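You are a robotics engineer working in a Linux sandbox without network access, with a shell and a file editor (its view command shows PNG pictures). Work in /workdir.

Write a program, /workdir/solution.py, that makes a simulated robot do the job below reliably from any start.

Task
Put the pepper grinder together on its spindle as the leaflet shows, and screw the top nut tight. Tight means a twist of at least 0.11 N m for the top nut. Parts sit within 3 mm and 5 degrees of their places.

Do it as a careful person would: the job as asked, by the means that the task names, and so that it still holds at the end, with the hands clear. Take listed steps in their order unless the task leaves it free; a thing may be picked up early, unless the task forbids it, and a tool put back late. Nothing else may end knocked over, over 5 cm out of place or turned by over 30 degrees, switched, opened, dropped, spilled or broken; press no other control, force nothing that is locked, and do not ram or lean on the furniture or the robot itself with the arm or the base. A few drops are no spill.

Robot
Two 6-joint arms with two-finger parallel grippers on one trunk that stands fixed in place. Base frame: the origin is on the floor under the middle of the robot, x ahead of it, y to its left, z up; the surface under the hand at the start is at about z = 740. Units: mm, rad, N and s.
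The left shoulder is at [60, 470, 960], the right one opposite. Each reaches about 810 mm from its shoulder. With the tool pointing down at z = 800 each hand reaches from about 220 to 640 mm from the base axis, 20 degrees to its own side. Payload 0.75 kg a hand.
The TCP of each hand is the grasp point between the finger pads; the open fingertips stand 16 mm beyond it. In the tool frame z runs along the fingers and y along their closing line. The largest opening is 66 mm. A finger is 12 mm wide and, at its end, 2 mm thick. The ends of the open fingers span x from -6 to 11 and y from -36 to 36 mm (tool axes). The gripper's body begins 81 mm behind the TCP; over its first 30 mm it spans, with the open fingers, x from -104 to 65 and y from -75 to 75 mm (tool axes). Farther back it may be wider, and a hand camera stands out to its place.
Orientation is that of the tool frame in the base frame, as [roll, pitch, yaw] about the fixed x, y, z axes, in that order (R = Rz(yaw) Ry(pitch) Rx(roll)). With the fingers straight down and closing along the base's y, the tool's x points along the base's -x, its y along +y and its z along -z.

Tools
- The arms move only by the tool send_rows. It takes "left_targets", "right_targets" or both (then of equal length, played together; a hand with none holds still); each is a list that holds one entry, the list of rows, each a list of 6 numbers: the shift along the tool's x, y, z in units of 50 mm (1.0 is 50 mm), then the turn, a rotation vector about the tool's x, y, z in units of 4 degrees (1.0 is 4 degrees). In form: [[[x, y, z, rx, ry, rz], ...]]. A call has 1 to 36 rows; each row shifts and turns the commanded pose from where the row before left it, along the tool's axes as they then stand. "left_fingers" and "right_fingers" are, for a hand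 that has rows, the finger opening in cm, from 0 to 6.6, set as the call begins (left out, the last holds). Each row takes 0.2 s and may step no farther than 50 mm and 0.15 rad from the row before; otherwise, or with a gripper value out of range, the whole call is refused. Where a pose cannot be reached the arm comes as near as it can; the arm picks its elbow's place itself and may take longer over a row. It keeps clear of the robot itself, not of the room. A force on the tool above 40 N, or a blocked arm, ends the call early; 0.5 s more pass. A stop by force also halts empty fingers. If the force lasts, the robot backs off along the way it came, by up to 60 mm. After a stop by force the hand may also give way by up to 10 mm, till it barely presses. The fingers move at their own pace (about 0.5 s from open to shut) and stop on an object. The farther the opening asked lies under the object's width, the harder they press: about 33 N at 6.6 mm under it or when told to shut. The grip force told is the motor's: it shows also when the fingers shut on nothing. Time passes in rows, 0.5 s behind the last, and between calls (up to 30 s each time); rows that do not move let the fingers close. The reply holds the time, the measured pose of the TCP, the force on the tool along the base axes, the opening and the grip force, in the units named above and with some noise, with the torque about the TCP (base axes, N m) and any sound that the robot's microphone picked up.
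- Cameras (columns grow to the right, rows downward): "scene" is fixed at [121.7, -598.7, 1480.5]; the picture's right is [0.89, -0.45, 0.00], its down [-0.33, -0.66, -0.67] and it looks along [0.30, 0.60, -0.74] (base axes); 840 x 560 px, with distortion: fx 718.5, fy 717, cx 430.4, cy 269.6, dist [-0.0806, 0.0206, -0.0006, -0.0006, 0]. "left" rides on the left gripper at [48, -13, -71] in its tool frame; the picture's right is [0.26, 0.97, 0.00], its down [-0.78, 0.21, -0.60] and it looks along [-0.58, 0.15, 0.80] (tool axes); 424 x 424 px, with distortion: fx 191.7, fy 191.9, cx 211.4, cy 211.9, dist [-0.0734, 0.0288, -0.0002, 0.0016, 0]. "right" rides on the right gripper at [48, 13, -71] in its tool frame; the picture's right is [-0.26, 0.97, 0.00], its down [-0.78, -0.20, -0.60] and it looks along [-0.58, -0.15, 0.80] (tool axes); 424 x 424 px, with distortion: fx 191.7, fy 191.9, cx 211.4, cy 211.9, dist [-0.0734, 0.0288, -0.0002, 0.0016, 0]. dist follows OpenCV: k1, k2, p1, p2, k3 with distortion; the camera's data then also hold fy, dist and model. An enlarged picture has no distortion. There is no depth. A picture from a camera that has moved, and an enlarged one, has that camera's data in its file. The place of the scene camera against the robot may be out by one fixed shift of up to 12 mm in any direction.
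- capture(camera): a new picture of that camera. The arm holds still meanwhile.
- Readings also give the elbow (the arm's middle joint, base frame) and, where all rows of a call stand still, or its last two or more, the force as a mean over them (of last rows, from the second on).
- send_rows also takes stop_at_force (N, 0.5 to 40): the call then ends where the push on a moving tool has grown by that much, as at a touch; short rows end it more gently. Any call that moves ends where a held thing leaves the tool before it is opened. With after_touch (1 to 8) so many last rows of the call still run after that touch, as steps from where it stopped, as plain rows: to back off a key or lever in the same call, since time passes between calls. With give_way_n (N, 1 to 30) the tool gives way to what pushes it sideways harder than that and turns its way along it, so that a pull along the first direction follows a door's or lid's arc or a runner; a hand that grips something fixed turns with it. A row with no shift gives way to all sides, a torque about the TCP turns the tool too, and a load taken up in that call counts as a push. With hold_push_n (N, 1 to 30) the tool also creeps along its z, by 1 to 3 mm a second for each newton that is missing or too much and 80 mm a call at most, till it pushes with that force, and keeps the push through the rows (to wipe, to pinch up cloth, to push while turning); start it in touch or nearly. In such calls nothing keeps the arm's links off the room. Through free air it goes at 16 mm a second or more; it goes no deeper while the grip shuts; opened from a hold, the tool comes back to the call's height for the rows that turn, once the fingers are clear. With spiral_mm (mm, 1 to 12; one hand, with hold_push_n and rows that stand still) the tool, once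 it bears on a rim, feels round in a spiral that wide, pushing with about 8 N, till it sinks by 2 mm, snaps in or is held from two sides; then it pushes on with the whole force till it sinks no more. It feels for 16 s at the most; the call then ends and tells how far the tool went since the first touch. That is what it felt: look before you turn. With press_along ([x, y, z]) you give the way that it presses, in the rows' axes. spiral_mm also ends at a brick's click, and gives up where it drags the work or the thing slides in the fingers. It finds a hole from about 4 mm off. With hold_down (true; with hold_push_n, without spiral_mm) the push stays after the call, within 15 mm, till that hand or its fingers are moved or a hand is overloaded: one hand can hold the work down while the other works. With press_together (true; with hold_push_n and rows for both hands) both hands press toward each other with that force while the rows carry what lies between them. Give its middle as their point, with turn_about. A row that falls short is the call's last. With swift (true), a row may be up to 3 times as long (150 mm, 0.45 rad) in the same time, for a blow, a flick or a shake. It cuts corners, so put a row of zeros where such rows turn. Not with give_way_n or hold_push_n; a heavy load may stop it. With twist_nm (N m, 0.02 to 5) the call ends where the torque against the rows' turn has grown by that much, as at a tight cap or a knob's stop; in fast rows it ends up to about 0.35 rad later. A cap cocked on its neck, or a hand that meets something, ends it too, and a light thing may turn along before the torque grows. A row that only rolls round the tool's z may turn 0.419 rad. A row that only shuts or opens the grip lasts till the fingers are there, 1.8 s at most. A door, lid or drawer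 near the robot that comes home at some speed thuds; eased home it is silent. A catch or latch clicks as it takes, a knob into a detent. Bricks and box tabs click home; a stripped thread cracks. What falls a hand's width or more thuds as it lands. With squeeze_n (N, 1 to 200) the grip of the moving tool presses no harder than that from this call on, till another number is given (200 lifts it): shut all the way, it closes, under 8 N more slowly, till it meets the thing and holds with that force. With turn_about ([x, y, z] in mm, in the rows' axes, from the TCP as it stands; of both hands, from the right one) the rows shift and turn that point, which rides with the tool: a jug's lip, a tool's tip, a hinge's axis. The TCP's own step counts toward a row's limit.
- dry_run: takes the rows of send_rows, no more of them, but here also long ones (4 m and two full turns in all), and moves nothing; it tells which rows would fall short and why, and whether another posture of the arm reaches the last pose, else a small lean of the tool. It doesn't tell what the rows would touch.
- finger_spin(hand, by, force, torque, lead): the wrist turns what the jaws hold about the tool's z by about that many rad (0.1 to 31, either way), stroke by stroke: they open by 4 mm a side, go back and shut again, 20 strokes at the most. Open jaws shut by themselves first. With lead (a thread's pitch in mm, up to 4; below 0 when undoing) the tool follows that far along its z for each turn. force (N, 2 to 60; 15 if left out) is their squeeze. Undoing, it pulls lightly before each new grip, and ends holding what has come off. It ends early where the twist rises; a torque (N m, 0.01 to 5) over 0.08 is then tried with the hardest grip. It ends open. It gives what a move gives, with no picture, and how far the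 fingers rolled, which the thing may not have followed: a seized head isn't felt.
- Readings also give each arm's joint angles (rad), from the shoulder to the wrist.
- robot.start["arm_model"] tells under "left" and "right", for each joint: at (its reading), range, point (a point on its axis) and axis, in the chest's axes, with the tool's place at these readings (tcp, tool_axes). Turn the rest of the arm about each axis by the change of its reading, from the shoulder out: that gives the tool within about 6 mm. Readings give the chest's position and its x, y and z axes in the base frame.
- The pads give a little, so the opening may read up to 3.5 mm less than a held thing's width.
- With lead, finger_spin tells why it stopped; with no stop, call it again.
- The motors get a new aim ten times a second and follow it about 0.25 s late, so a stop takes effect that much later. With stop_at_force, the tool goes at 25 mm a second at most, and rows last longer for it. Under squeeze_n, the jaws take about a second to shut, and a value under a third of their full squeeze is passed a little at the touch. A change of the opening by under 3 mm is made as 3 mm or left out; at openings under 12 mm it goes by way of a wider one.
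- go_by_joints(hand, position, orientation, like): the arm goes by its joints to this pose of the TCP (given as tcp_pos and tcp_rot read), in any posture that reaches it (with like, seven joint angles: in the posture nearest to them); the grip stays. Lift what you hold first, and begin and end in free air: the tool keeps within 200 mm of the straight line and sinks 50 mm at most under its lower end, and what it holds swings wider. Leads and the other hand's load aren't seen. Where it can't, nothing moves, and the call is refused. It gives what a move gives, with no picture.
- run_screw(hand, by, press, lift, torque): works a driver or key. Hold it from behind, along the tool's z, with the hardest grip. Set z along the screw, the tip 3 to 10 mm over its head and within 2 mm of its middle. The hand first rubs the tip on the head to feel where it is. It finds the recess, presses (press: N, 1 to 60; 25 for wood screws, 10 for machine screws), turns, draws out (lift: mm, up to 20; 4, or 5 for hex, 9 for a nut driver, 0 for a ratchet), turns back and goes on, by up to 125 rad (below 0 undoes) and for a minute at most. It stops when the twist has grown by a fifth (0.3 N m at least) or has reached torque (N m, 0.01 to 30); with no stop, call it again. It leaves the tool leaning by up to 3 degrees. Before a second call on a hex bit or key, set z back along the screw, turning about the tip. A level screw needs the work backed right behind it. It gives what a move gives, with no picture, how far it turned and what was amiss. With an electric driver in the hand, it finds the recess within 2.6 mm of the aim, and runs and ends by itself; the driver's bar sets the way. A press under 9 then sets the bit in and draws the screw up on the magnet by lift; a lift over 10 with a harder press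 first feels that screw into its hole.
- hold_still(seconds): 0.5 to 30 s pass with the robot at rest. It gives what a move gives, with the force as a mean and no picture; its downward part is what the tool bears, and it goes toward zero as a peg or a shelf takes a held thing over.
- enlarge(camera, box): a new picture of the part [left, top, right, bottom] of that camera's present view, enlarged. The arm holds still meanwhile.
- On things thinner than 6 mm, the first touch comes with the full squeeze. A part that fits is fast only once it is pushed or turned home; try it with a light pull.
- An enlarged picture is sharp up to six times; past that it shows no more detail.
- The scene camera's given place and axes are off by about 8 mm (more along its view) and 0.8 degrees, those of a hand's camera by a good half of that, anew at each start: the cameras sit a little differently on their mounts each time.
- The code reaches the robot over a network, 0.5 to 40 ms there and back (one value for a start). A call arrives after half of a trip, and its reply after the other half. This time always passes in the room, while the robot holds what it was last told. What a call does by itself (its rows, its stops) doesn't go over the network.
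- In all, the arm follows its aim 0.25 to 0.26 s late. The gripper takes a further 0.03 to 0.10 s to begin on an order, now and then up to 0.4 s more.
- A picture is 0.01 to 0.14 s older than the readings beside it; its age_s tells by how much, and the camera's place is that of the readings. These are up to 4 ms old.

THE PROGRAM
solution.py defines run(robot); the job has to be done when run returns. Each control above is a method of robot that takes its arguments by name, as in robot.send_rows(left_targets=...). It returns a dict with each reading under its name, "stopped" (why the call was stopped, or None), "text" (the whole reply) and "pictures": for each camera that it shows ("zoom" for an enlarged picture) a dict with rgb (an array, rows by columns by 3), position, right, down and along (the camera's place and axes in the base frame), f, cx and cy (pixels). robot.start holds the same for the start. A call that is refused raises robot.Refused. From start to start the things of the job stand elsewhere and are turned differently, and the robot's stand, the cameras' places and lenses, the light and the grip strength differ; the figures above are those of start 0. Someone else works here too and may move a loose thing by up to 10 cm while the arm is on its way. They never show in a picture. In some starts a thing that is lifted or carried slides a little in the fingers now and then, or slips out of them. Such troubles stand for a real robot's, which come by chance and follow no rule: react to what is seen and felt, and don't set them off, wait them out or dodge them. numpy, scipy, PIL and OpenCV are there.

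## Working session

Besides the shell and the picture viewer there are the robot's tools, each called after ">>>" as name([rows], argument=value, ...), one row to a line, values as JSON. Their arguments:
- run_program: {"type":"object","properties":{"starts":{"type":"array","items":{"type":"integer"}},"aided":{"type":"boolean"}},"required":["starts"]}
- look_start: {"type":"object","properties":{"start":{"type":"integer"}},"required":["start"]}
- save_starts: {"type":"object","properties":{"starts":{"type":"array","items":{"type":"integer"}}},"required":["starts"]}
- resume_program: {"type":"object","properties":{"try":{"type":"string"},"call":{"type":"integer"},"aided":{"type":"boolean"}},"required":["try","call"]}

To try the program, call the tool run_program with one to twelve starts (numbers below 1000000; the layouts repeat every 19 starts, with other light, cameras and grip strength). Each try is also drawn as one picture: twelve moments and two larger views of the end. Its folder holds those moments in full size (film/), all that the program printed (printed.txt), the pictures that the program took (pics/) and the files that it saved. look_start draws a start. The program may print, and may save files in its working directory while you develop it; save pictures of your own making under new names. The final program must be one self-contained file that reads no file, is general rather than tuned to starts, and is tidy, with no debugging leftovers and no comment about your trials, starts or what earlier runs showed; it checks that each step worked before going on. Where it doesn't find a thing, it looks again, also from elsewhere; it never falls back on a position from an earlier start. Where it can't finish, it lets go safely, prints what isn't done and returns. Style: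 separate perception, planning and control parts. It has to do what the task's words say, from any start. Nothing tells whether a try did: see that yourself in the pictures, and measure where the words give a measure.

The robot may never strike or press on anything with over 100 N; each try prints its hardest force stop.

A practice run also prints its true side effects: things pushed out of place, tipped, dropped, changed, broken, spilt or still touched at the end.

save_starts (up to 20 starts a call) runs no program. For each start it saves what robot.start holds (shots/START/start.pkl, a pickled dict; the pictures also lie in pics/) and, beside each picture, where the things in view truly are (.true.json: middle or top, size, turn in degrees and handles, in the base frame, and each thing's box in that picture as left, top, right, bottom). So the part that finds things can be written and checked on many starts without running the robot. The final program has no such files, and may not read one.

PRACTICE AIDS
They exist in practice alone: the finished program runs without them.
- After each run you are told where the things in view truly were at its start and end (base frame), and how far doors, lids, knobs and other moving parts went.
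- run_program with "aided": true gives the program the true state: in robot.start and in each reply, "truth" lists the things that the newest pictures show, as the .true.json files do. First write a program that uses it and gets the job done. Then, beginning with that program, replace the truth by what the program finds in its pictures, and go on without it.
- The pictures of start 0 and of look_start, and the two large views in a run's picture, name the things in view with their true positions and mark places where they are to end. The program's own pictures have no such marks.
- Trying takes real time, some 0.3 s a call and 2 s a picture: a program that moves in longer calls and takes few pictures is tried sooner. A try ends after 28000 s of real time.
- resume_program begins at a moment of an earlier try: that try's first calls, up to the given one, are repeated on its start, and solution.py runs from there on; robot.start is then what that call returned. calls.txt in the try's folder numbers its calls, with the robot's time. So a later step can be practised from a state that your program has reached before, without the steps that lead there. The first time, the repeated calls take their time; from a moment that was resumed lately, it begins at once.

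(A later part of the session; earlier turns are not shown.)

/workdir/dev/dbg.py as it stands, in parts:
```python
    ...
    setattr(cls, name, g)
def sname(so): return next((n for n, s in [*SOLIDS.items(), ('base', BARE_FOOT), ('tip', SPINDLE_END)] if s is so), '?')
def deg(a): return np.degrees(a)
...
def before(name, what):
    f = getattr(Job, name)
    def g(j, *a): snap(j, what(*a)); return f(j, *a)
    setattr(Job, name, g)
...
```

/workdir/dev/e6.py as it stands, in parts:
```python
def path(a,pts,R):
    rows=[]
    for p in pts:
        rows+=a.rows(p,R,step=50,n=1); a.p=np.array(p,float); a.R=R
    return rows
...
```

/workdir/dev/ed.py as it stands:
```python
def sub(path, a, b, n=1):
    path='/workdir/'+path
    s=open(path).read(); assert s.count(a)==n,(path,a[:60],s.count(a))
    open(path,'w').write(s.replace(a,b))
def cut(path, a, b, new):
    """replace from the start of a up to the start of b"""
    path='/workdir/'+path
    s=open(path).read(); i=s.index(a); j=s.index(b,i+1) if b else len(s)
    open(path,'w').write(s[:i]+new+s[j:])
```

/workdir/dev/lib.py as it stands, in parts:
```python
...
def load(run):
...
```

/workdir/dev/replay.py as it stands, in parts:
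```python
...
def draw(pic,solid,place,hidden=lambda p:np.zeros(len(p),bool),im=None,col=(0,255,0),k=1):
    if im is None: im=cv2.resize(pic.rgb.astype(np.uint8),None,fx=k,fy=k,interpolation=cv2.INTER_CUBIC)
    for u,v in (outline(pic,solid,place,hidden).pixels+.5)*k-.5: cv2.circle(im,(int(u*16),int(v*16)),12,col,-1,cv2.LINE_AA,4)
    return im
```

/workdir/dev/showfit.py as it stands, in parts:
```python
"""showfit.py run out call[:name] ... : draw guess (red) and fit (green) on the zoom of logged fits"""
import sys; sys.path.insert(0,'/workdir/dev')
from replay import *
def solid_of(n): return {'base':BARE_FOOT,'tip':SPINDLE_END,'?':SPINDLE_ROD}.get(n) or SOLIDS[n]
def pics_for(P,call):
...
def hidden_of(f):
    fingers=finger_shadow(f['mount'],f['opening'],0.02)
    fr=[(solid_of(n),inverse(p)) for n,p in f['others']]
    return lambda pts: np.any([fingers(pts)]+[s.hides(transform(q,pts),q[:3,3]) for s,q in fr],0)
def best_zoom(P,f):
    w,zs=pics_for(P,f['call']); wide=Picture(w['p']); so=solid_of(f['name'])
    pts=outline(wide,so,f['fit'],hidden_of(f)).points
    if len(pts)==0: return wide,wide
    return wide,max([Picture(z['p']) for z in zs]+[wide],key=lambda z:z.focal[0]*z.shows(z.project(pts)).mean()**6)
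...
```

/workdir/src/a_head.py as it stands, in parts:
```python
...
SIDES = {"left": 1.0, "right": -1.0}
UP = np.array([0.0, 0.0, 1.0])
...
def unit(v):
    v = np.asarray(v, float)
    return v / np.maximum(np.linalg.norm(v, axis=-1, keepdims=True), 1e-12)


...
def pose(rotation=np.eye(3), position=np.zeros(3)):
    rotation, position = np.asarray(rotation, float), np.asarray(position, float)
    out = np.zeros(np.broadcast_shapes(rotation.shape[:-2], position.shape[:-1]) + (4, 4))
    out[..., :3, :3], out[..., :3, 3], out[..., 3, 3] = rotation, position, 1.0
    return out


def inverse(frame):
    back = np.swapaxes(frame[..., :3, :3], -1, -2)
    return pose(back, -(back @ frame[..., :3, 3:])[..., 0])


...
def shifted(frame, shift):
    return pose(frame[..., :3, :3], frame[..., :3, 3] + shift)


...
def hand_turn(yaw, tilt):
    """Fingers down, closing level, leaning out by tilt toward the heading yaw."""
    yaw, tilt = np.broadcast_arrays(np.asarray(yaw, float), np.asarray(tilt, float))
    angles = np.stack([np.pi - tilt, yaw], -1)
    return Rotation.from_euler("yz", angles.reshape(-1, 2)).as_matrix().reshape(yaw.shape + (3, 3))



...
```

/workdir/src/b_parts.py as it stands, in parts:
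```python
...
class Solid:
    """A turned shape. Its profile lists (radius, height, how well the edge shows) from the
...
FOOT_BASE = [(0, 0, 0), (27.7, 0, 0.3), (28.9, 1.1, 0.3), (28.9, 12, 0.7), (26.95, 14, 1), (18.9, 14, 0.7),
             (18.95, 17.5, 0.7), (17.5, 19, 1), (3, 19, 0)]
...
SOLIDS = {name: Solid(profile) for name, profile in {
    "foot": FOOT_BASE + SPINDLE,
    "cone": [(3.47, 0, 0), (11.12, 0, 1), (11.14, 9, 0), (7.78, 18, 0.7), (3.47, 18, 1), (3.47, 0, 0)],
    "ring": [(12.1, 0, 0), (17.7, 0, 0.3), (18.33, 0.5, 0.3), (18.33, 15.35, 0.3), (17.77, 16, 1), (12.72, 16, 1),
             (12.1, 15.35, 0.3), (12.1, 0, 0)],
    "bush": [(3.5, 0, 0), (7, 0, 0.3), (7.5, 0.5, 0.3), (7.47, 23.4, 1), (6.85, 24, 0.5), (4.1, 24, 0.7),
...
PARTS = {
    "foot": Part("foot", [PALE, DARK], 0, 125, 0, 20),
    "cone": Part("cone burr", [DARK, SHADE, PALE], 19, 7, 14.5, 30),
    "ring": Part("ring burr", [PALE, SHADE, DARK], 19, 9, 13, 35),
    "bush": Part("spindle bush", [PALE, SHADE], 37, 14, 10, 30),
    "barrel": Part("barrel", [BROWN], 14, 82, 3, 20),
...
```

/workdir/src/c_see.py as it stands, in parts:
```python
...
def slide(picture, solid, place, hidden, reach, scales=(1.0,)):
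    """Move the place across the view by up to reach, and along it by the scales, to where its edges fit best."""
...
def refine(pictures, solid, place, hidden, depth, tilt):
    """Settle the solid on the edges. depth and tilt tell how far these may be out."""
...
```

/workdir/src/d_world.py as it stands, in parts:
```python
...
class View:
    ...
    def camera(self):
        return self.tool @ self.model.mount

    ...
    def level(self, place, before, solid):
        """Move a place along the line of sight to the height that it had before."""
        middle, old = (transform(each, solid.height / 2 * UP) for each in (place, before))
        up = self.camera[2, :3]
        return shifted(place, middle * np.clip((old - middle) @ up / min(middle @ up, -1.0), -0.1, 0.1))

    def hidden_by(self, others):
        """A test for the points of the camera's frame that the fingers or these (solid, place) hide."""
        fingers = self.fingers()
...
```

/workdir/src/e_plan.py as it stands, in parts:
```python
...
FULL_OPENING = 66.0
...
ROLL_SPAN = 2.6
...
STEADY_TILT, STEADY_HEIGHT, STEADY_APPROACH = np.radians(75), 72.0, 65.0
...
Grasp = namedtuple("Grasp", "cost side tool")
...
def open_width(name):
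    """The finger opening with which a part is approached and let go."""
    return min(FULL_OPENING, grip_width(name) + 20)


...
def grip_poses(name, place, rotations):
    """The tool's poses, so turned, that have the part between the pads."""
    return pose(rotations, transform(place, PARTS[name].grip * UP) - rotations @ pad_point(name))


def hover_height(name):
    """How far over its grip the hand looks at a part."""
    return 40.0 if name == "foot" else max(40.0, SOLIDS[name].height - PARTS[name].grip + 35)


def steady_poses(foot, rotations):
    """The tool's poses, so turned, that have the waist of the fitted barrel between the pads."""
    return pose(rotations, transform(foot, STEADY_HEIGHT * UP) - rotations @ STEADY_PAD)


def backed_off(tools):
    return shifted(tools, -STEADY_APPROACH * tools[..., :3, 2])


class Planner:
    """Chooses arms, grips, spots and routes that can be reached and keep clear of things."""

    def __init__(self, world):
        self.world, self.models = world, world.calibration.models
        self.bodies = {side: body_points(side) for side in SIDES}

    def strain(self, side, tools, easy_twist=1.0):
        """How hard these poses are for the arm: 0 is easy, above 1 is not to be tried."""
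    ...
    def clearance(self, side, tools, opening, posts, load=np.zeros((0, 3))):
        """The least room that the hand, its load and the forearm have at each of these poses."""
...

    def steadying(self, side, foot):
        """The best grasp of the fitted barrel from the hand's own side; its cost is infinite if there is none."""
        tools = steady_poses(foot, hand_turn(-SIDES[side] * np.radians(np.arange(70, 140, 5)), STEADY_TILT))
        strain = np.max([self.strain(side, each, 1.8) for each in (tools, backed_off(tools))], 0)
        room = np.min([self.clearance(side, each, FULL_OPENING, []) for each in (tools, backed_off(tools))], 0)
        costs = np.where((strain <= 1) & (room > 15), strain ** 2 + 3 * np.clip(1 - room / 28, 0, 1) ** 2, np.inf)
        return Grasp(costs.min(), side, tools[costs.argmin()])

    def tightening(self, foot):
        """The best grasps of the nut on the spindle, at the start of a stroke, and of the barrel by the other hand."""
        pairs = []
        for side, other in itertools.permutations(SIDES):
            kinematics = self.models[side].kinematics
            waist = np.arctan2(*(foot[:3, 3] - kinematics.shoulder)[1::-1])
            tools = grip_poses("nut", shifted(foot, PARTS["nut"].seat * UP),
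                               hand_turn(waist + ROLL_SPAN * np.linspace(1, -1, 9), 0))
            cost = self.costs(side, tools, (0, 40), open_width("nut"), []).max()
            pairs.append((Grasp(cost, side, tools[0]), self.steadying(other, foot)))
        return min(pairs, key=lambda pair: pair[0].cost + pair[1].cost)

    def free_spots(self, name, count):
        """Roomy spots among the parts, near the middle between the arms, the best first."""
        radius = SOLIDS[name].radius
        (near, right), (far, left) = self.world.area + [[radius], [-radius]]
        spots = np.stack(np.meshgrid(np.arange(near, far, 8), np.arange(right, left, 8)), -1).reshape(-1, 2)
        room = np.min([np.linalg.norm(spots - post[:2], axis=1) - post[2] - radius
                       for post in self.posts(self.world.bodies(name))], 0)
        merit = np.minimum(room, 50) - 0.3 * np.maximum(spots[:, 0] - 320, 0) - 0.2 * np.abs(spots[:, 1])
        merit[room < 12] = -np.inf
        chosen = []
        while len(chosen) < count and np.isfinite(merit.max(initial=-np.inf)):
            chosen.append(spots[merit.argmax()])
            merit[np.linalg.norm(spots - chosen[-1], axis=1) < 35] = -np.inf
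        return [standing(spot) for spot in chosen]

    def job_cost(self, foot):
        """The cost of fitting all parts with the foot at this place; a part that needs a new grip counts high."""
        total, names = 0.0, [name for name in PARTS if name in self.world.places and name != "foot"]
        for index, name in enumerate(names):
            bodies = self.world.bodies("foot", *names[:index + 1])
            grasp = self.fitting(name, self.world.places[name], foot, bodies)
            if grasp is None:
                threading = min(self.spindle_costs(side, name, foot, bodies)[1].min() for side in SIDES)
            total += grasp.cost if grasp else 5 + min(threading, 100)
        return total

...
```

```bash
cd /workdir && grep -v "r settle rows\|let_go rows\|r  rows" runs/023_start3/out.txt | cut -c1-210; ls runs/023_start3/film runs/023_start3/pics | head -40 | tr '\n' ' '
```

```text
509     BEAR (5,) {} q5 0.08 [444.52 -78.91 923.77] F [6.7, 5.9, 7.3] T [0.06, 0.15, -0.02] op 19.1 33.0
510     ROLL (2.6, 0.3) {'hold_push_n': 5, 'twist_nm': 0.2} q5 2.59 [445.06 -77.75 923.21] F [-5.2, -4.8, 9.4] T [0.28, -0.13, 0.07] op 19.1 33.2
511       r ease_off rows 2 [444.74 -78.04 923.19] miss [-0.31 -0.3  -2.37] [-0.1  0.  -0.2] F [-8. -9.  4.] op 19.1
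514     ROLL (-2.6, 0.41) {} q5 -2.59 [443.84 -79.04 943.33] F [-1.1, -1.6, -0.3] T [0.13, -0.01, -0.04] op 41.0 0.1
516     locate  head 0.58 [444.82 -79.37 873.46] d [ 0.45 -0.99  0.46] tilt 0.0
516       true ('foot', 439, -81, 823, 144, 0) ('nut', 439, -81, 912, 144, 0)
516 pair right 0.9231045973690243 left 0.32225482441667347
517       l  rows 36 [432.89 -14.94 833.91] miss [-0.61  0.26  1.92] [ 0.   0.4 -0.4] F [-8.  8.  6.] op 65.9
519     locate  barrel 0.25 [445.06 -70.86 796.76] d [ 0.25  8.51 -5.2 ] tilt 0.8
519 axis [ 0.   -0.01  1.  ]
520       l  rows 2 [436.12 -11.47 832.03] miss [ 2.32 -4.38  4.37] [-0.5 -0.8  0.1] F [ 2. -3.  4.] op 65.9
521       l  rows 7 [443.25 -64.1  805.82] miss [-1.42  4.59 -4.18] [0.4 0.1 0.3] F [-9.  9.  6.] op 65.9
522       l settle rows 5 [445.68 -68.64 808.5 ] miss [ 1.01  0.05 -1.5 ] [0.3 0.5 0. ] F [-8.  9.  6.] op 65.9
523       l settle rows 5 [444.53 -69.06 809.57] miss [-0.14 -0.37 -0.43] [-0.2 -0.  -0.3] F [-7.  8.  7.] op 65.9
525     locate  barrel 0.34 [445.74 -68.65 790.93] d [ 0.69  2.21 -5.83] tilt 0.7
526    Y foot [439.0, -81.0, 823.0] yaw 144.0 tilt 0 nut [439.0, -81.0, 912.0] rel 0.0 barrel [439.0, -81.0, 801.0] -127.0 0 head 166.0
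527       l  rows 2 [444.63 -69.44 809.85] miss [-0.04 -0.75 -0.15] [-0.2 -0.3 -0.2] F [-2.  4.  4.] op 49.3
528    Y foot [439.0, -81.0, 823.0] yaw 144.0 tilt 0 nut [439.0, -81.0, 912.0] rel 0.0 barrel [439.0, -81.0, 802.0] -127.0 0 head 166.0
529    Y foot [439.0, -81.0, 823.0] yaw 144.0 tilt 0 nut [439.0, -81.0, 912.0] rel 0.0 barrel [439.0, -81.0, 802.0] -127.0 0 head 166.0
531     locate  head 0.45 [445.07 -79.37 873.65] d [0.27 0.   0.19] tilt 0.1
531       true ('foot', 439, -81, 823, 144, 0) ('nut', 439, -81, 912, 144, 0)
532     locate  nut 0.77 [444.51 -79.23 912.8 ] d [-0.56  0.12 -0.85] tilt 0.1
536     ROLL (2.6, 0.3) {'twist_nm': 0.2} q5 2.60 [444.9  -79.31 922.53] F [9.6, 11.3, 9.3] T [-0.19, 0.02, 0.0] op 19.8 34.0
537    Y foot [439.0, -81.0, 823.0] yaw 144.0 tilt 0 nut [439.0, -81.0, 912.0] rel 62.0 barrel [439.0, -81.0, 801.0] -127.0 0 head 167.0
537    R t=491.6 [430.5, -75.4, 809.2] q5 -2.46 F [-1.1, 2.6, 2.9] T [-0.09, 0.03, -0.16] op 49.3 33.5  
540     ROLL (-2.6, 0.41) {} q5 -2.59 [444.55 -79.67 948.42] F [5.6, 4.7, 3.3] T [-0.18, 0.2, -0.01] op 40.7 0.0
542     locate  head 0.48 [444.78 -79.93 874.16] d [-0.28 -0.58  0.51] tilt 0.0
542       true ('foot', 439, -81, 823, 144, 0) ('nut', 439, -81, 912, -154, 0)
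543     locate  nut 0.72 [444.34 -79.49 912.15] d [-0.45  0.44 -1.18] tilt 0.1
547     ROLL (2.6, 0.3) {'twist_nm': 0.2} q5 2.60 [444.8  -79.22 921.91] F [3.3, 3.3, 2.3] T [0.01, -0.12, 0.0] op 19.1 33.3
548    Y foot [439.0, -81.0, 824.0] yaw 143.0 tilt 0 nut [439.0, -81.0, 911.0] rel 128.0 barrel [439.0, -82.0, 802.0] -127.0 0 head 167.0
548    R t=505.0 [430.4, -76.0, 809.1] q5 -2.47 F [-0.6, 1.2, 2.2] T [0.03, -0.01, -0.04] op 49.3 32.6  
551     ROLL (-2.6, 0.41) {} q5 -2.59 [443.32 -80.24 947.8 ] F [-5.9, -6.2, -4.2] T [0.27, -0.18, 0.0] op 41.0 0.0
553     locate  head 0.47 [444.9  -80.1  873.88] d [ 0.12 -0.17 -0.28] tilt 0.0
553       true ('foot', 439, -81, 823, 143, 0) ('nut', 439, -81, 911, -89, 0)
554     locate  nut 0.73 [444.62 -79.67 911.14] d [-0.28  0.42 -1.08] tilt 0.1
563     ROLL (2.6, 0.3) {'twist_nm': 0.2} q5 2.59 [443.78 -80.28 920.02] F [7.1, 7.1, 0.4] T [-0.16, 0.11, 0.0] op 19.4 32.6
564    Y foot [438.0, -83.0, 824.0] yaw 127.0 tilt 0 nut [438.0, -83.0, 910.0] rel 206.0 barrel [437.0, -83.0, 802.0] -127.0 0 head 166.0
564    R t=526.4 [428.2, -77.5, 809.4] q5 -2.46 F [-0.6, -0.6, 2.2] T [-0.04, -0.04, -0.03] op 49.3 32.3  
567     ROLL (-2.6, 0.41) {} q5 -2.59 [444.13 -80.45 947.81] F [-3.9, -3.7, -4.7] T [0.25, -0.11, 0.03] op 40.3 0.2
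569     locate  head 0.49 [442.99 -81.25 873.97] d [-1.9  -1.16  0.09] tilt 0.0
569       true ('foot', 438, -83, 823, 127, 0) ('nut', 438, -83, 910, -27, 0)
570     locate  nut 0.70 [443.33 -80.92 910.19] d [ 0.33  0.33 -1.29] tilt 0.1
579     ROLL (2.6, 0.3) {'twist_nm': 0.2} q5 2.59 [443.47 -81.87 920.93] F [5.8, 6.2, 2.5] T [-0.36, 0.05, 0.02] op 19.8 33.0
580    Y foot [437.0, -83.0, 824.0] yaw 116.0 tilt 0 nut [438.0, -83.0, 909.0] rel 281.0 barrel [437.0, -83.0, 802.0] -127.0 0 head 166.0
580    R t=547.5 [428.3, -77.5, 809.4] q5 -2.46 F [-0.2, 0.2, 2.1] T [-0.11, 0.02, -0.03] op 49.3 32.7  
583     ROLL (-2.6, 0.41) {} q5 -2.60 [443.11 -81.41 949.25] F [-6.8, -7.3, -4.0] T [0.17, -0.26, 0.04] op 40.7 0.1
585     locate  head 0.52 [443.08 -81.43 873.93] d [ 0.09 -0.18 -0.04] tilt 0.0
585       true ('foot', 437, -83, 823, 116, 0) ('nut', 437, -83, 909, 37, 0)
586     locate  nut 0.74 [442.94 -81.55 909.24] d [-0.14 -0.12 -1.36] tilt 0.1
590     ROLL (2.6, 0.3) {'twist_nm': 0.2} q5 2.60 [443.18 -81.67 918.42] F [10.9, 12.1, 4.3] T [-0.24, 0.04, 0.01] op 19.1 33.1
591    Y foot [437.0, -84.0, 823.0] yaw 116.0 tilt 0 nut [437.0, -84.0, 908.0] rel 343.0 barrel [437.0, -83.0, 801.0] -127.0 0 head 166.0
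591    R t=561.0 [428.3, -77.6, 809.3] q5 -2.46 F [0.1, -0.2, 1.9] T [-0.14, -0.03, -0.05] op 49.3 32.7  
594     ROLL (-2.6, 0.41) {} q5 -2.59 [442.39 -81.78 945.43] F [5.3, 5.3, -0.1] T [-0.03, 0.04, 0.02] op 41.0 0.0
596     locate  head 0.47 [442.93 -81.8  874.06] d [-0.15 -0.38  0.14] tilt 0.0
596       true ('foot', 437, -84, 823, 116, 0) ('nut', 437, -84, 908, 99, 0)
597     locate  nut 0.67 [442.84 -82.04 908.72] d [-0.08 -0.24 -1.19] tilt 0.1
602     ROLL (2.6, 0.15) {'twist_nm': 0.2} q5 2.59 [443.19 -81.77 918.54] F [8.5, 9.5, 4.2] T [-0.32, 0.2, 0.03] op 19.8 32.7
603    Y foot [437.0, -84.0, 823.0] yaw 115.0 tilt 0 nut [437.0, -84.0, 908.0] rel 46.0 barrel [437.0, -83.0, 802.0] -127.0 0 head 166.0
603    R t=579.4 [428.3, -77.6, 809.4] q5 -2.47 F [0.9, -0.4, 0.9] T [-0.25, 0.02, -0.1] op 49.3 32.5  
606     ROLL (-2.6, 0.41) {} q5 -2.59 [442.29 -82.27 944.43] F [-1.9, -1.2, -2.7] T [0.1, -0.15, 0.03] op 40.7 0.0
608     locate  head 0.52 [443.07 -82.05 873.9 ] d [ 0.14 -0.25 -0.16] tilt 0.0
608       true ('foot', 437, -84, 823, 115, 0) ('nut', 437, -84, 908, 161, 0)
609     locate  nut 0.71 [443.17 -82.28 907.79] d [ 0.1  -0.23 -1.14] tilt 0.0
614     ROLL (2.6, 0.15) {'twist_nm': 0.2} q5 2.57 [442.87 -82.35 918.11] F [-6.6, -7.6, 0.8] T [0.22, -0.09, 0.32] op 19.1 33.4
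615    Y foot [437.0, -84.0, 824.0] yaw 115.0 tilt 0 nut [437.0, -84.0, 907.0] rel 123.0 barrel [437.0, -83.0, 801.0] -127.0 0 head 166.0
615    R t=599.3 [428.3, -77.7, 809.3] q5 -2.47 F [-0.7, -0.8, 1.5] T [-0.05, 0.03, -0.22] op 49.3 33.0  
618     ROLL (-2.6, 0.41) {} q5 -2.59 [443.58 -83.79 942.97] F [-2.5, -3.1, -1.3] T [0.07, -0.07, -0.03] op 41.0 0.0
620     locate  head 0.53 [443.01 -82.99 874.08] d [-0.05 -0.94  0.17] tilt 0.0
620       true ('foot', 437, -84, 823, 115, 0) ('nut', 437, -84, 907, -122, 0)
621     locate  nut 0.65 [442.92 -82.33 907.02] d [-0.08  0.66 -1.25] tilt 0.1
628    STOPPED send_rows stopped in row 5 (right hand): the torque grew by the amount asked; the commanded pose is now the measured one
628     ROLL (2.6, 0.15) {'twist_nm': 0.2} q5 -2.03 [442.98 -81.68 917.41] F [13.1, 13.1, 6.7] T [-0.14, 0.3, -0.22] op 19.1 33.0
629    Y foot [437.0, -84.0, 823.0] yaw 115.0 tilt 0 nut [437.0, -84.0, 907.0] rel 116.0 barrel [437.0, -83.0, 801.0] -127.0 0 head 166.0
629    R t=615.3 [428.4, -77.6, 809.2] q5 -2.46 F [1.3, 0.0, 0.0] T [-0.22, -0.01, -0.1] op 49.3 33.4 stopped in row 5 (right hand): the torque grew by the amount asked; the commanded pose is now the measured o
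632       l  rows 2 [442.86 -71.79 809.85] miss [-1.81 -3.1  -0.15] [-0.3 -0.4 -0.4] F [ 0.  0. -0.] op 65.9
633       l  rows 5 [432.54 -10.87 818.21] miss [-1.26 -3.78 -9.45] [ 0.1  0.2 -0.3] F [  9.  -9. -11.] op 65.9
634    Y foot [437.0, -84.0, 823.0] yaw 115.0 tilt 0 nut [437.0, -84.0, 907.0] rel 116.0 barrel [437.0, -83.0, 801.0] -127.0 0 head 166.0
runs/023_start3/film: 00_0s.png 01_23s.png 02_60s.png 03_88s.png 04_113s.png 05_158s.png 06_199s.png 07_276s.png 08_345s.png 09_431s.png 10_566s.png 11_620s.png  runs/023_start3/pics: 559_right.json 559_right.png 560_zoom.json 560_zoom.png 562_left.json 562_left.png 563_zoom.json 563_zoom.png 569_left.json 569_left.png 570_zoom.json 570_zoom.png 571_right.json 571_right.png 573_right.json 573_right.png 574_scene.json 574_scene.png 575_right.json 575_right.png 576_zoom.json 576_zoom.png 577_zoom.json 577_zoom.png 582_right.json 
```

View /workdir/runs/023_start3/film.png

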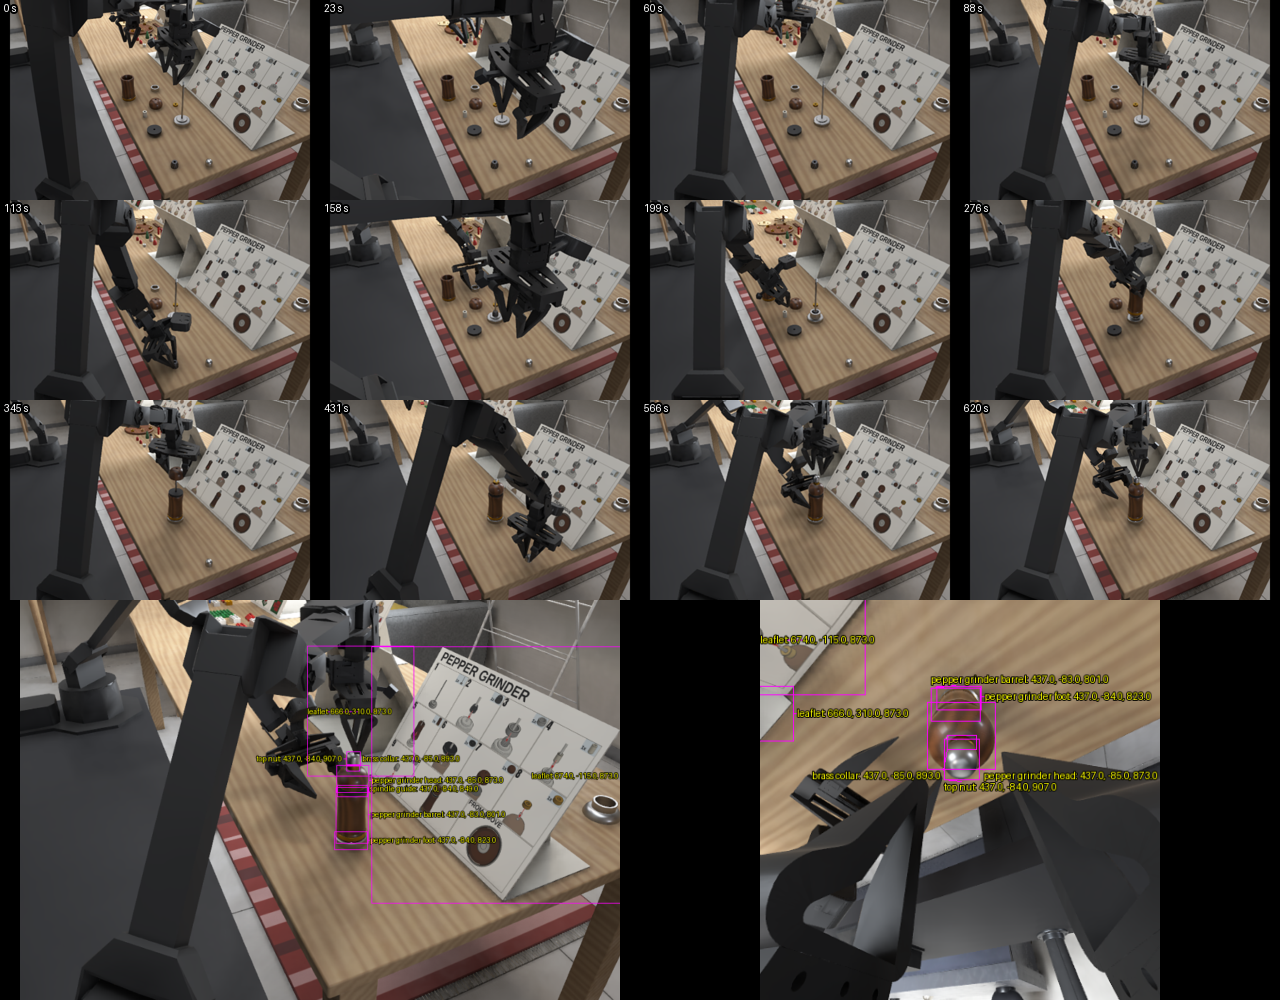

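```bash
cd /workdir && python3 dev/showfit.py 023_start3 a 11:w 17:w
```

```text
(no output)
```

View /workdir/view/a.png

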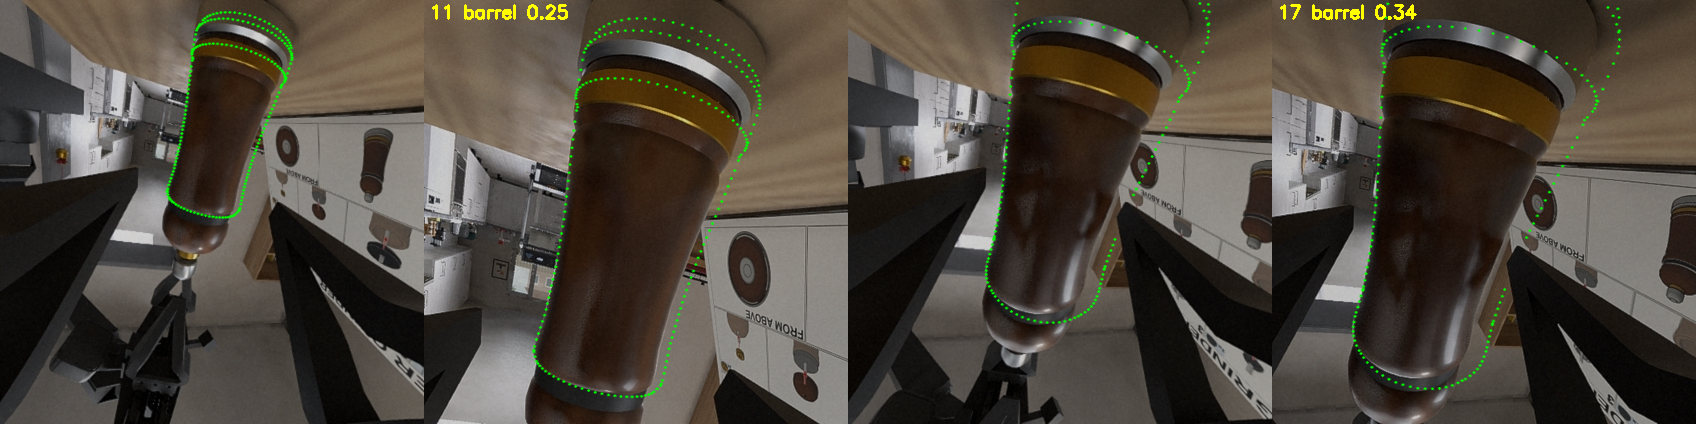

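```bash
cd /workdir && cat dev/replay.py; python3 - <<'EOF'
import sys; sys.path.insert(0,'/workdir/dev')
from ed import *
sub('src/d_world.py','''        up = self.camera[2, :3]
        return shifted(place, middle * np.clip((old - middle) @ up / min(middle @ up, -1.0), -0.1, 0.1))
''','''        up = self.camera[2, :3]
        if unit(middle) @ up > -0.35:
            return place
        return shifted(place, middle * np.clip((old - middle) @ up / (middle @ up), -0.1, 0.1))
''')
sub('src/d_world.py','''"""Move a place along the line of sight to the height that it had before."""''','''"""Move a place that is seen from above along the line of sight to the height that it had before."""''')
open('/workdir/src/b_parts.py','a').write('''

def outside(name, above=0.0):
    """The outer profile of a fitted part from this height on it, with heights over the table."""
    solid = SOLIDS[name]
    rows = np.c_[solid.r, solid.z + PARTS[name].seat, solid.crease][1:solid.z.argmax() + 1]
    return rows[rows[:, 1] >= PARTS[name].seat + above].tolist()


GRINDER = Solid(FOOT_BASE[:5] + outside("barrel", 1) + outside("guide", 8) + [(23, 117.5, 1)] + outside("head", 1)
                + outside("collar", 1) + [(0, 157, 0)])
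''')
EOF
sed -i "s/('tip', SPINDLE_END)\]/('tip', SPINDLE_END), ('all', GRINDER)]/" dev/dbg.py; sed -i "s/{'base':BARE_FOOT,/{'all':GRINDER,'base':BARE_FOOT,/" dev/showfit.py
cat > dev/t_side.py <<'EOF'
import sys; sys.path.insert(0,'/workdir/dev')
from showfit import *
D,P=load('023_start3'); ims=[]
print(np.c_[GRINDER.r,GRINDER.z].tolist())
for f in D['fits']:
    if f['name']=='barrel':
        w,z=best_zoom(P,f); hid=hidden_of(f); cam=f['camera']
        pl=inverse(cam)@pose(position=[444.8,-79.4,740.5])
        pl=slide(w,GRINDER,pl,hid,15,1+np.linspace(-.08,.08,9))
        for pic in (w,w):
            fit=refine([pic],GRINDER,pl,hid,5,0.04); pl=fit.place
            print(fit.score,(cam@pl)[:3,3],np.degrees((cam@pl)[:2,2]))
        ims+=[draw(w,GRINDER,pl,hid),draw(z,GRINDER,pl,hid)]
cv2.imwrite('/workdir/view/a.png',np.hstack([cv2.resize(i,(480,480)) for i in ims])[...,::-1])
EOF
python3 dev/t_side.py
```

```text
import sys; sys.path.insert(0,'/workdir/dev')
from lib import *
load_src(globals())
class Fake:
    def __init__(s,p): s.p=p
    def capture(s,camera): return dict(pictures={camera:s.p['p']})
class RView(View):
    def __init__(s,p,zs,model,opening=66):
        View.__init__(s,Fake(p),p['side'],model,opening); s.zs=[Picture(z['p']) for z in zs]; s.rec=p
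    def zoom(s,points):
        best=max(s.zs+[s.wide],key=lambda z:z.focal[0]*z.shows(z.project(points)).mean()**6)
        return best
def views(run,tag=None):
    D,P=load(run); M={s:ArmModel(D['start'],s) for s in SIDES}; V=[]
    for i,p in enumerate(P):
        if p['zoom'] or (tag and not p['tag'].startswith(tag)): continue
        zs=[]
        for z in P[i+1:]:
            if not z['zoom']: break
            zs.append(z)
        V.append(RView(p,zs,M[p['side']],p['r'][p['side']+'_opening']))
    T={NAMES[t['name']]:np.array(t['centre']) for t in D['start']['truth'] if t['name'] in NAMES}
    for p in P:
        for n,t in p['truth'].items(): T.setdefault(n,np.array(t['centre']))
    return D,M,V,T
def draw(pic,solid,place,hidden=lambda p:np.zeros(len(p),bool),im=None,col=(0,255,0),k=1):
    if im is None: im=cv2.resize(pic.rgb.astype(np.uint8),None,fx=k,fy=k,interpolation=cv2.INTER_CUBIC)
    for u,v in (outline(pic,solid,place,hidden).pixels+.5)*k-.5: cv2.circle(im,(int(u*16),int(v*16)),12,col,-1,cv2.LINE_AA,4)
    return im
[[0.0, 0.0], [27.7, 0.0], [28.9, 1.1], [28.9, 12.0], [26.95, 14.0], [27.15, 17.0], [27.25, 26.3], [26.25, 28.5], [26.3, 31.5], [24.1, 58.5], [23.7, 74.0], [24.36, 91.6], [25.93, 103.8], [26.0, 106.7], [24.9, 109.0], [24.42, 117.0], [23.0, 117.5], [25.4, 120.2], [26.0, 125.6], [25.85, 131.0], [25.4, 135.1], [21.9, 142.0], [19.2, 144.4], [14.4, 147.5], [9.0, 149.0], [9.95, 156.3], [9.4, 157.0], [0.0, 157.0]]
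0.6628673275058503 [446.08 -80.35 738.57] [ 0.04 -0.55]
0.6608371373986411 [446.1  -80.35 738.58] [ 0.04 -0.55]
0.5215658259299837 [446.03 -80.95 737.49] [0.01 0.41]
0.5141747960795109 [446.06 -80.66 737.47] [-0.02  0.26]
```

View /workdir/view/a.png

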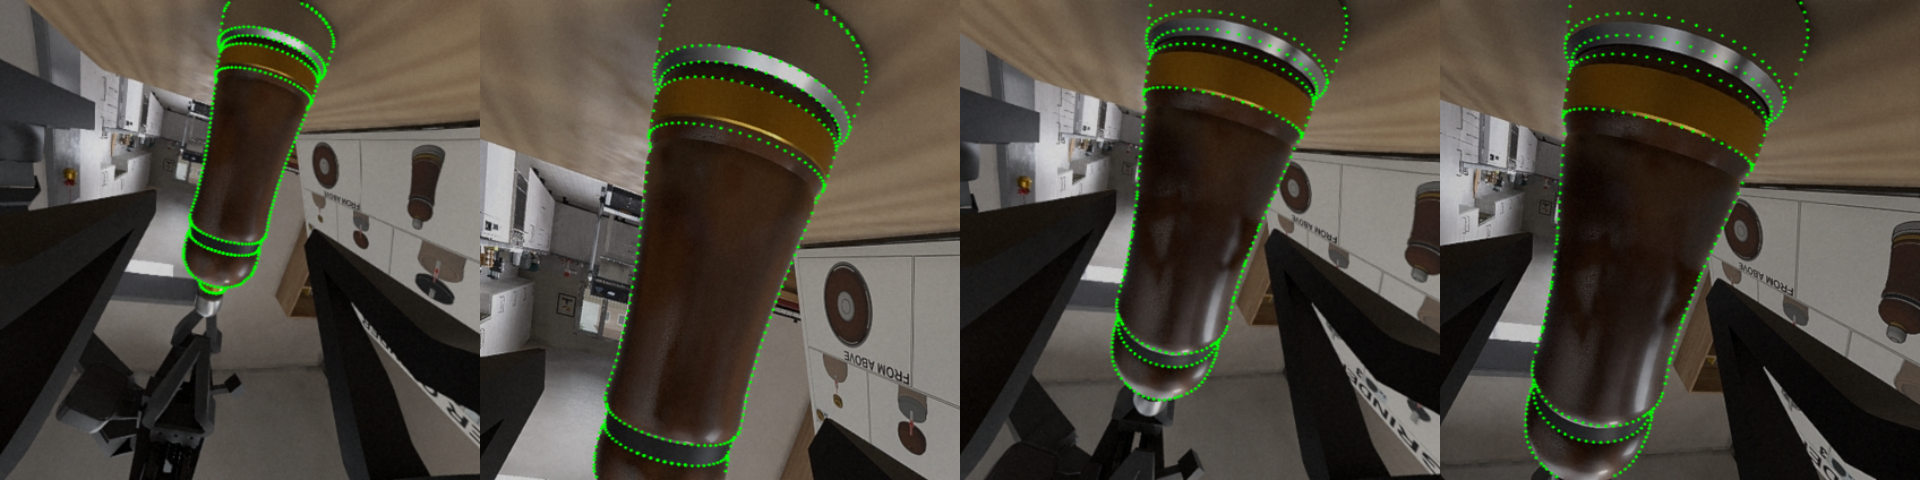

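```bash
cd /workdir && cat dev/t_plan.py dev/layouts.py; python3 - <<'EOF'
import sys; sys.path.insert(0,'/workdir/dev')
from ed import *
cut('src/e_plan.py','    def steadying(self','    def free_spots(self','''    def steadying(self, side, foot):
        """The best grasp of the fitted barrel from the hand's own side."""
        tools = steady_poses(foot, hand_turn(-SIDES[side] * np.radians(np.arange(70, 140, 5)), STEADY_TILT))
        costs = np.max([hardship(self.strain(side, each, 1.8), self.clearance(side, each, FULL_OPENING, []))
                        for each in (tools, backed_off(tools))], 0)
        return Grasp(costs.min(), side, tools[costs.argmin()])

    def turning(self, side, foot):
        """The grasp of the nut on the spindle at the start of a stroke."""
        waist = np.arctan2(*(foot[:3, 3] - self.models[side].kinematics.shoulder)[1::-1])
        rotations = hand_turn(waist + ROLL_SPAN * np.linspace(1, -1, 9), 0)
        tools = grip_poses("nut", shifted(foot, PARTS["nut"].seat * UP), rotations)
        strain = self.strain(side, shifted(tools, hover_height("nut") * UP))
        return Grasp(hardship(strain, self.clearance(side, tools, open_width("nut"), [])).max(), side, tools[0])

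    def tightening(self, foot):
        """The best grasps of the nut by one hand and of the barrel by the other."""
        pairs = [(self.turning(side, foot), self.steadying(other, foot)) for side, other in itertools.permutations(SIDES)]
        return min(pairs, key=lambda pair: pair[0].cost + pair[1].cost)

''')
sub('src/e_plan.py','''class Planner:''','''def hardship(strain, room):
    """The cost of working with this strain and this much room; it rises steeply at the limits."""
    return strain ** 2 + 40 * np.maximum(strain - 0.85, 0) + 3 * np.maximum(1 - room / 28, 0) ** 2 + np.maximum(10 - room, 0)


class Planner:''')
sub('src/e_plan.py','''        total, names = 0.0, [name for name in PARTS if name in self.world.places and name != "foot"]
''','''        total = 2 * sum(grasp.cost for grasp in self.tightening(foot))
        names = [name for name in PARTS if name in self.world.places and name != "foot"]
''')
EOF
time python3 dev/t_plan.py
```

```text
exec(open('/workdir/dev/replay.py').read())
L=pickle.load(open('/workdir/dev/layouts.pkl','rb')); start=pickle.load(open('/workdir/shots/0/start.pkl','rb'))
def desc(g):
    t=g.tool; return '%s%d/%d(%.1f)'%(g.side[0],round(np.degrees(np.arccos(-t[2,2]))),round(np.degrees(np.arctan2(-t[0,1],t[1,1]))),g.cost)
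for s in map(int,sys.argv[1:]):
    T,wall=L[s]; t0=time.time(); W=World(start); W.places={n:standing(p) for n,p in T.items()}; W.wall=wall-4
    c=np.vstack([transform(p,so.shell()) for so,p in W.bodies()])[:,:2]; W.area=np.array([c.min(0),c.max(0)]); P=Planner(W)
    out=[f'{s}: wall {wall:.0f} foot {T["foot"]}']; mv=P.work_spot()
    if mv: out.append(f'->{mv[0][:2,3].round()} {desc(mv[1])}'); W.places['foot']=mv[0]
    for n in list(PARTS)[1:]:
        if n not in W.places: continue
        g=P.fitting(n,W.places[n],W.places['foot'],W.bodies(n,'foot'))
        if g is None:
            try: sp,g=P.relay(n); out.append(f'RELAY {T[n]} {desc(g)}'); g=P.fitting(n,sp,W.places['foot'],W.bodies(n,'foot'))
            except Failure as e: out.append(f'FAIL {n} {T[n]}'); del W.places[n]; continue
        out.append(n[:2]+':'+desc(g)); del W.places[n]
    print(*out,'%.0fs'%(time.time()-t0))
exec(open('/workdir/dev/replay.py').read())
import json
def layout(s):
    T={}; wall=None
    for f in glob.glob(f'/workdir/shots/{s}/pics/*.true.json'):
        d=json.load(open(f)); d=d if isinstance(d,list) else d.get('things',d)
        for t in d:
            if t['name'] in NAMES: T[NAMES[t['name']]]=np.array(t['centre'][:2])
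            if t['name']=='leaflet' and t['centre'][1]<480: wall=t['centre'][0]-(96 if t['yaw']<0 else 88)
    for f in glob.glob(f'/workdir/runs/01*_start{s}/log.pkl')[:1]:
        D=pickle.load(open(f,'rb'))
        for l in D['log']:
            for t in l['r'].get('truth',[]) or []:
                if t['name'] in NAMES: T.setdefault(NAMES[t['name']],np.array(t['centre'][:2]))
    return T,wall
if __name__=='__main__':
    L={s:layout(s) for s in range(19)}; pickle.dump(L,open('/workdir/dev/layouts.pkl','wb'))
    print({s:(len(T),w) for s,(T,w) in L.items()})
real	0m0.526s
user	0m0.611s
sys	0m0.069s
```

```bash
cd /workdir && sed -i "s|    for n in list(PARTS)\[1:\]:|    out.append('T[%s %s]'%tuple(map(desc,P.tightening(W.places['foot']))))\n    for n in list(PARTS)[1:]:|" dev/t_plan.py && (python3 dev/t_plan.py 0 1 2 3 4 5 6 7 8 9 > /tmp/a.txt & python3 dev/t_plan.py 10 11 12 13 14 15 16 17 18 > /tmp/b.txt; wait; cat /tmp/a.txt /tmp/b.txt)
```

```text
0: wall 578 foot [ 365. -232.] ->[ 356. -125.] r0/40(0.0) T[r0/-162(0.0) l75/-95(0.3)] co:l30/-100(2.0) ri:l30/10(2.1) bu:l35/20(1.6) ba:r20/50(0.0) gu:r20/80(0.0) he:r20/120(0.0) co:l35/-60(1.1) RELAY [462. -17.] l30/-40(0.1) nu:r0/70(0.0) 4s
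1: wall 528 foot [ 432. -123.] ->[280. -48.] r20/50(0.0) T[r0/-149(0.0) l75/-110(0.0)] co:r30/50(0.1) ri:l35/0(0.1) bu:l30/-110(0.3) ba:l20/-20(0.0) gu:r20/-20(0.0) he:l20/40(0.0) co:r20/-20(0.0) nu:r0/50(0.1) 4s
2: wall 578 foot [340. 161.] T[l0/101(0.0) r75/90(0.5)] co:l30/-70(0.1) ri:r35/100(0.8) bu:l30/-90(0.1) ba:l20/40(0.0) gu:r35/-20(1.3) he:l20/30(0.0) co:r35/20(1.4) nu:l0/-150(2.6) 3s
3: wall 578 foot [ 451. -107.] T[r0/-168(0.9) l75/-80(0.6)] co:r30/-40(0.1) ri:l35/-90(1.0) bu:r30/10(0.0) ba:r30/70(0.4) gu:r20/0(0.0) he:r20/40(0.1) co:r20/30(0.8) nu:r0/20(0.1) 4s
4: wall 578 foot [413. -79.] ->[330.  43.] r20/50(0.0) T[l0/91(0.0) r75/105(0.0)] co:l30/-110(0.1) ri:r35/40(0.3) bu:r30/100(0.3) ba:l20/-80(0.0) gu:r20/-20(0.0) he:l20/10(0.0) co:r30/100(0.4) nu:l0/-40(0.3) 4s
5: wall 578 foot [476. -84.] ->[325. -18.] r20/40(0.0) T[r0/-151(0.1) l75/-110(0.0)] co:l30/-20(0.7) ri:r35/110(0.3) bu:l30/-110(0.1) ba:l20/-100(0.0) gu:r20/70(0.0) he:l20/10(0.0) co:r20/100(0.0) nu:r0/20(0.0) 4s
6: wall 578 foot [ 410. -124.] ->[317.  47.] r20/40(0.0) T[l0/90(0.0) r75/105(0.0)] co:r30/60(0.8) ri:r35/100(0.1) bu:r30/90(0.0) ba:l20/-30(0.0) gu:r20/-20(0.0) he:l20/-100(0.0) co:r20/70(0.0) RELAY [487. -34.] l35/-60(0.3) nu:l0/-120(0.0) 5s
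7: wall 528 foot [414. -36.] ->[313.  39.] r20/50(0.0) T[l0/89(0.0) r75/110(0.0)] co:l20/0(0.6) ri:l35/10(0.2) bu:r30/-10(0.0) ba:l20/-70(0.0) gu:r20/-10(0.0) he:l20/-90(0.0) co:l20/30(0.0) nu:l0/-40(0.0) 4s
8: wall 628 foot [479. -49.] ->[381.  62.] r30/50(0.0) T[l0/97(0.0) r75/95(0.1)] co:l20/-40(0.6) ri:r35/100(0.0) bu:l30/-100(0.1) ba:l20/-60(0.0) gu:l35/-30(1.4) he:l20/-70(0.0) co:r20/-20(0.4) RELAY [ 454. -126.] r10/40(0.0) nu:l0/-60(0.9) 3s
9: wall 628 foot [ 511. -172.] ->[ 394. -102.] r20/30(0.0) T[r0/-163(0.0) l75/-90(0.3)] co:r30/60(0.3) ri:l35/-90(0.6) bu:r30/30(0.1) ba:r35/50(0.6) gu:r20/-30(0.0) he:l35/10(0.6) co:r20/-20(0.0) nu:r0/10(0.8) 2s
10: wall 578 foot [380. 135.] ->[374. -28.] l20/-50(0.0) T[r0/-156(0.4) l75/-100(0.0)] co:l30/-90(0.2) ri:r35/-30(0.2) bu:l30/-80(0.0) ba:l20/10(0.3) gu:r20/-20(0.0) he:r20/60(0.0) co:r20/100(0.0) nu:r0/-150(0.7) 3s
11: wall 578 foot [429.  18.] ->[342.  38.] l20/-50(0.0) T[l0/92(0.0) r75/105(0.0)] co:l20/-150(0.7) ri:r35/-30(0.1) bu:l30/60(0.5) ba:l20/10(0.0) gu:r20/60(0.0) he:l20/20(0.0) co:l20/-70(0.0) nu:l0/-40(0.1) 3s
12: wall 478 foot [310. 104.] ->[ 298. -102.] r30/70(0.0) T[r0/-154(0.0) l75/-105(0.1)] co:r30/-50(0.1) ri:l35/-110(0.1) bu:l30/-100(0.6) ba:l30/-100(0.5) gu:r20/-40(0.0) he:r20/80(0.0) co:r20/100(0.0) nu:r0/-100(0.8) 4s
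13: wall 578 foot [ 346. -307.] ->[362. -43.] r0/30(0.0) T[r0/-156(0.1) l75/-100(0.0)] co:r30/80(0.1) ri:r35/80(0.1) bu:l30/0(0.0) ba:r20/90(0.0) gu:r20/40(0.0) he:l20/-70(0.0) co:r20/0(0.1) nu:r0/30(0.0) 3s
14: wall 528 foot [463. 100.] ->[362.  25.] l35/-10(0.0) T[l0/93(0.3) r75/100(0.0)] co:l30/-70(0.2) ri:r35/10(0.0) bu:l30/10(0.1) ba:l20/-70(0.0) gu:r20/70(0.0) he:l20/-110(0.0) co:r20/-20(0.0) nu:l0/-70(0.2) 4s
15: wall 578 foot [ 370. -146.] T[r0/-165(0.0) l75/-90(0.5)] co:l35/20(0.9) ri:r35/80(0.1) bu:l35/30(1.0) ba:r20/50(0.1) gu:r20/130(0.2) he:r20/60(0.0) co:r20/20(0.0) RELAY [506.  49.] l30/-70(0.1) nu:r0/60(0.0) 4s
16: wall 528 foot [303. 270.] ->[291.  89.] l0/-40(0.0) T[l0/90(0.0) r75/105(0.0)] co:r30/120(0.2) ri:l30/-20(0.4) bu:r30/60(0.1) ba:l20/-80(0.0) gu:r20/-20(0.1) he:r20/100(0.1) co:r20/90(0.1) RELAY [287. -92.] r10/20(0.0) nu:l0/-60(0.0) 5s/workdir/dev/t_plan.py:4: RuntimeWarning: invalid value encountered in arccos
  t=g.tool; return '%s%d/%d(%.1f)'%(g.side[0],round(np.degrees(np.arccos(-t[2,2]))),round(np.degrees(np.arctan2(-t[0,1],t[1,1]))),g.cost)
Traceback (most recent call last):
  File "/workdir/dev/t_plan.py", line 10, in <module>
    out.append('T[%s %s]'%tuple(map(desc,P.tightening(W.places['foot']))))
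                          ~~~~~^^^^^^^^^^^^^^^^^^^^^^^^^^^^^^^^^^^^^^^^^^
  File "/workdir/dev/t_plan.py", line 4, in desc
    t=g.tool; return '%s%d/%d(%.1f)'%(g.side[0],round(np.degrees(np.arccos(-t[2,2]))),round(np.degrees(np.arctan2(-t[0,1],t[1,1]))),g.cost)
                                                ~~~~~^^^^^^^^^^^^^^^^^^^^^^^^^^^^^^^^
ValueError: cannot convert float NaN to integer
```

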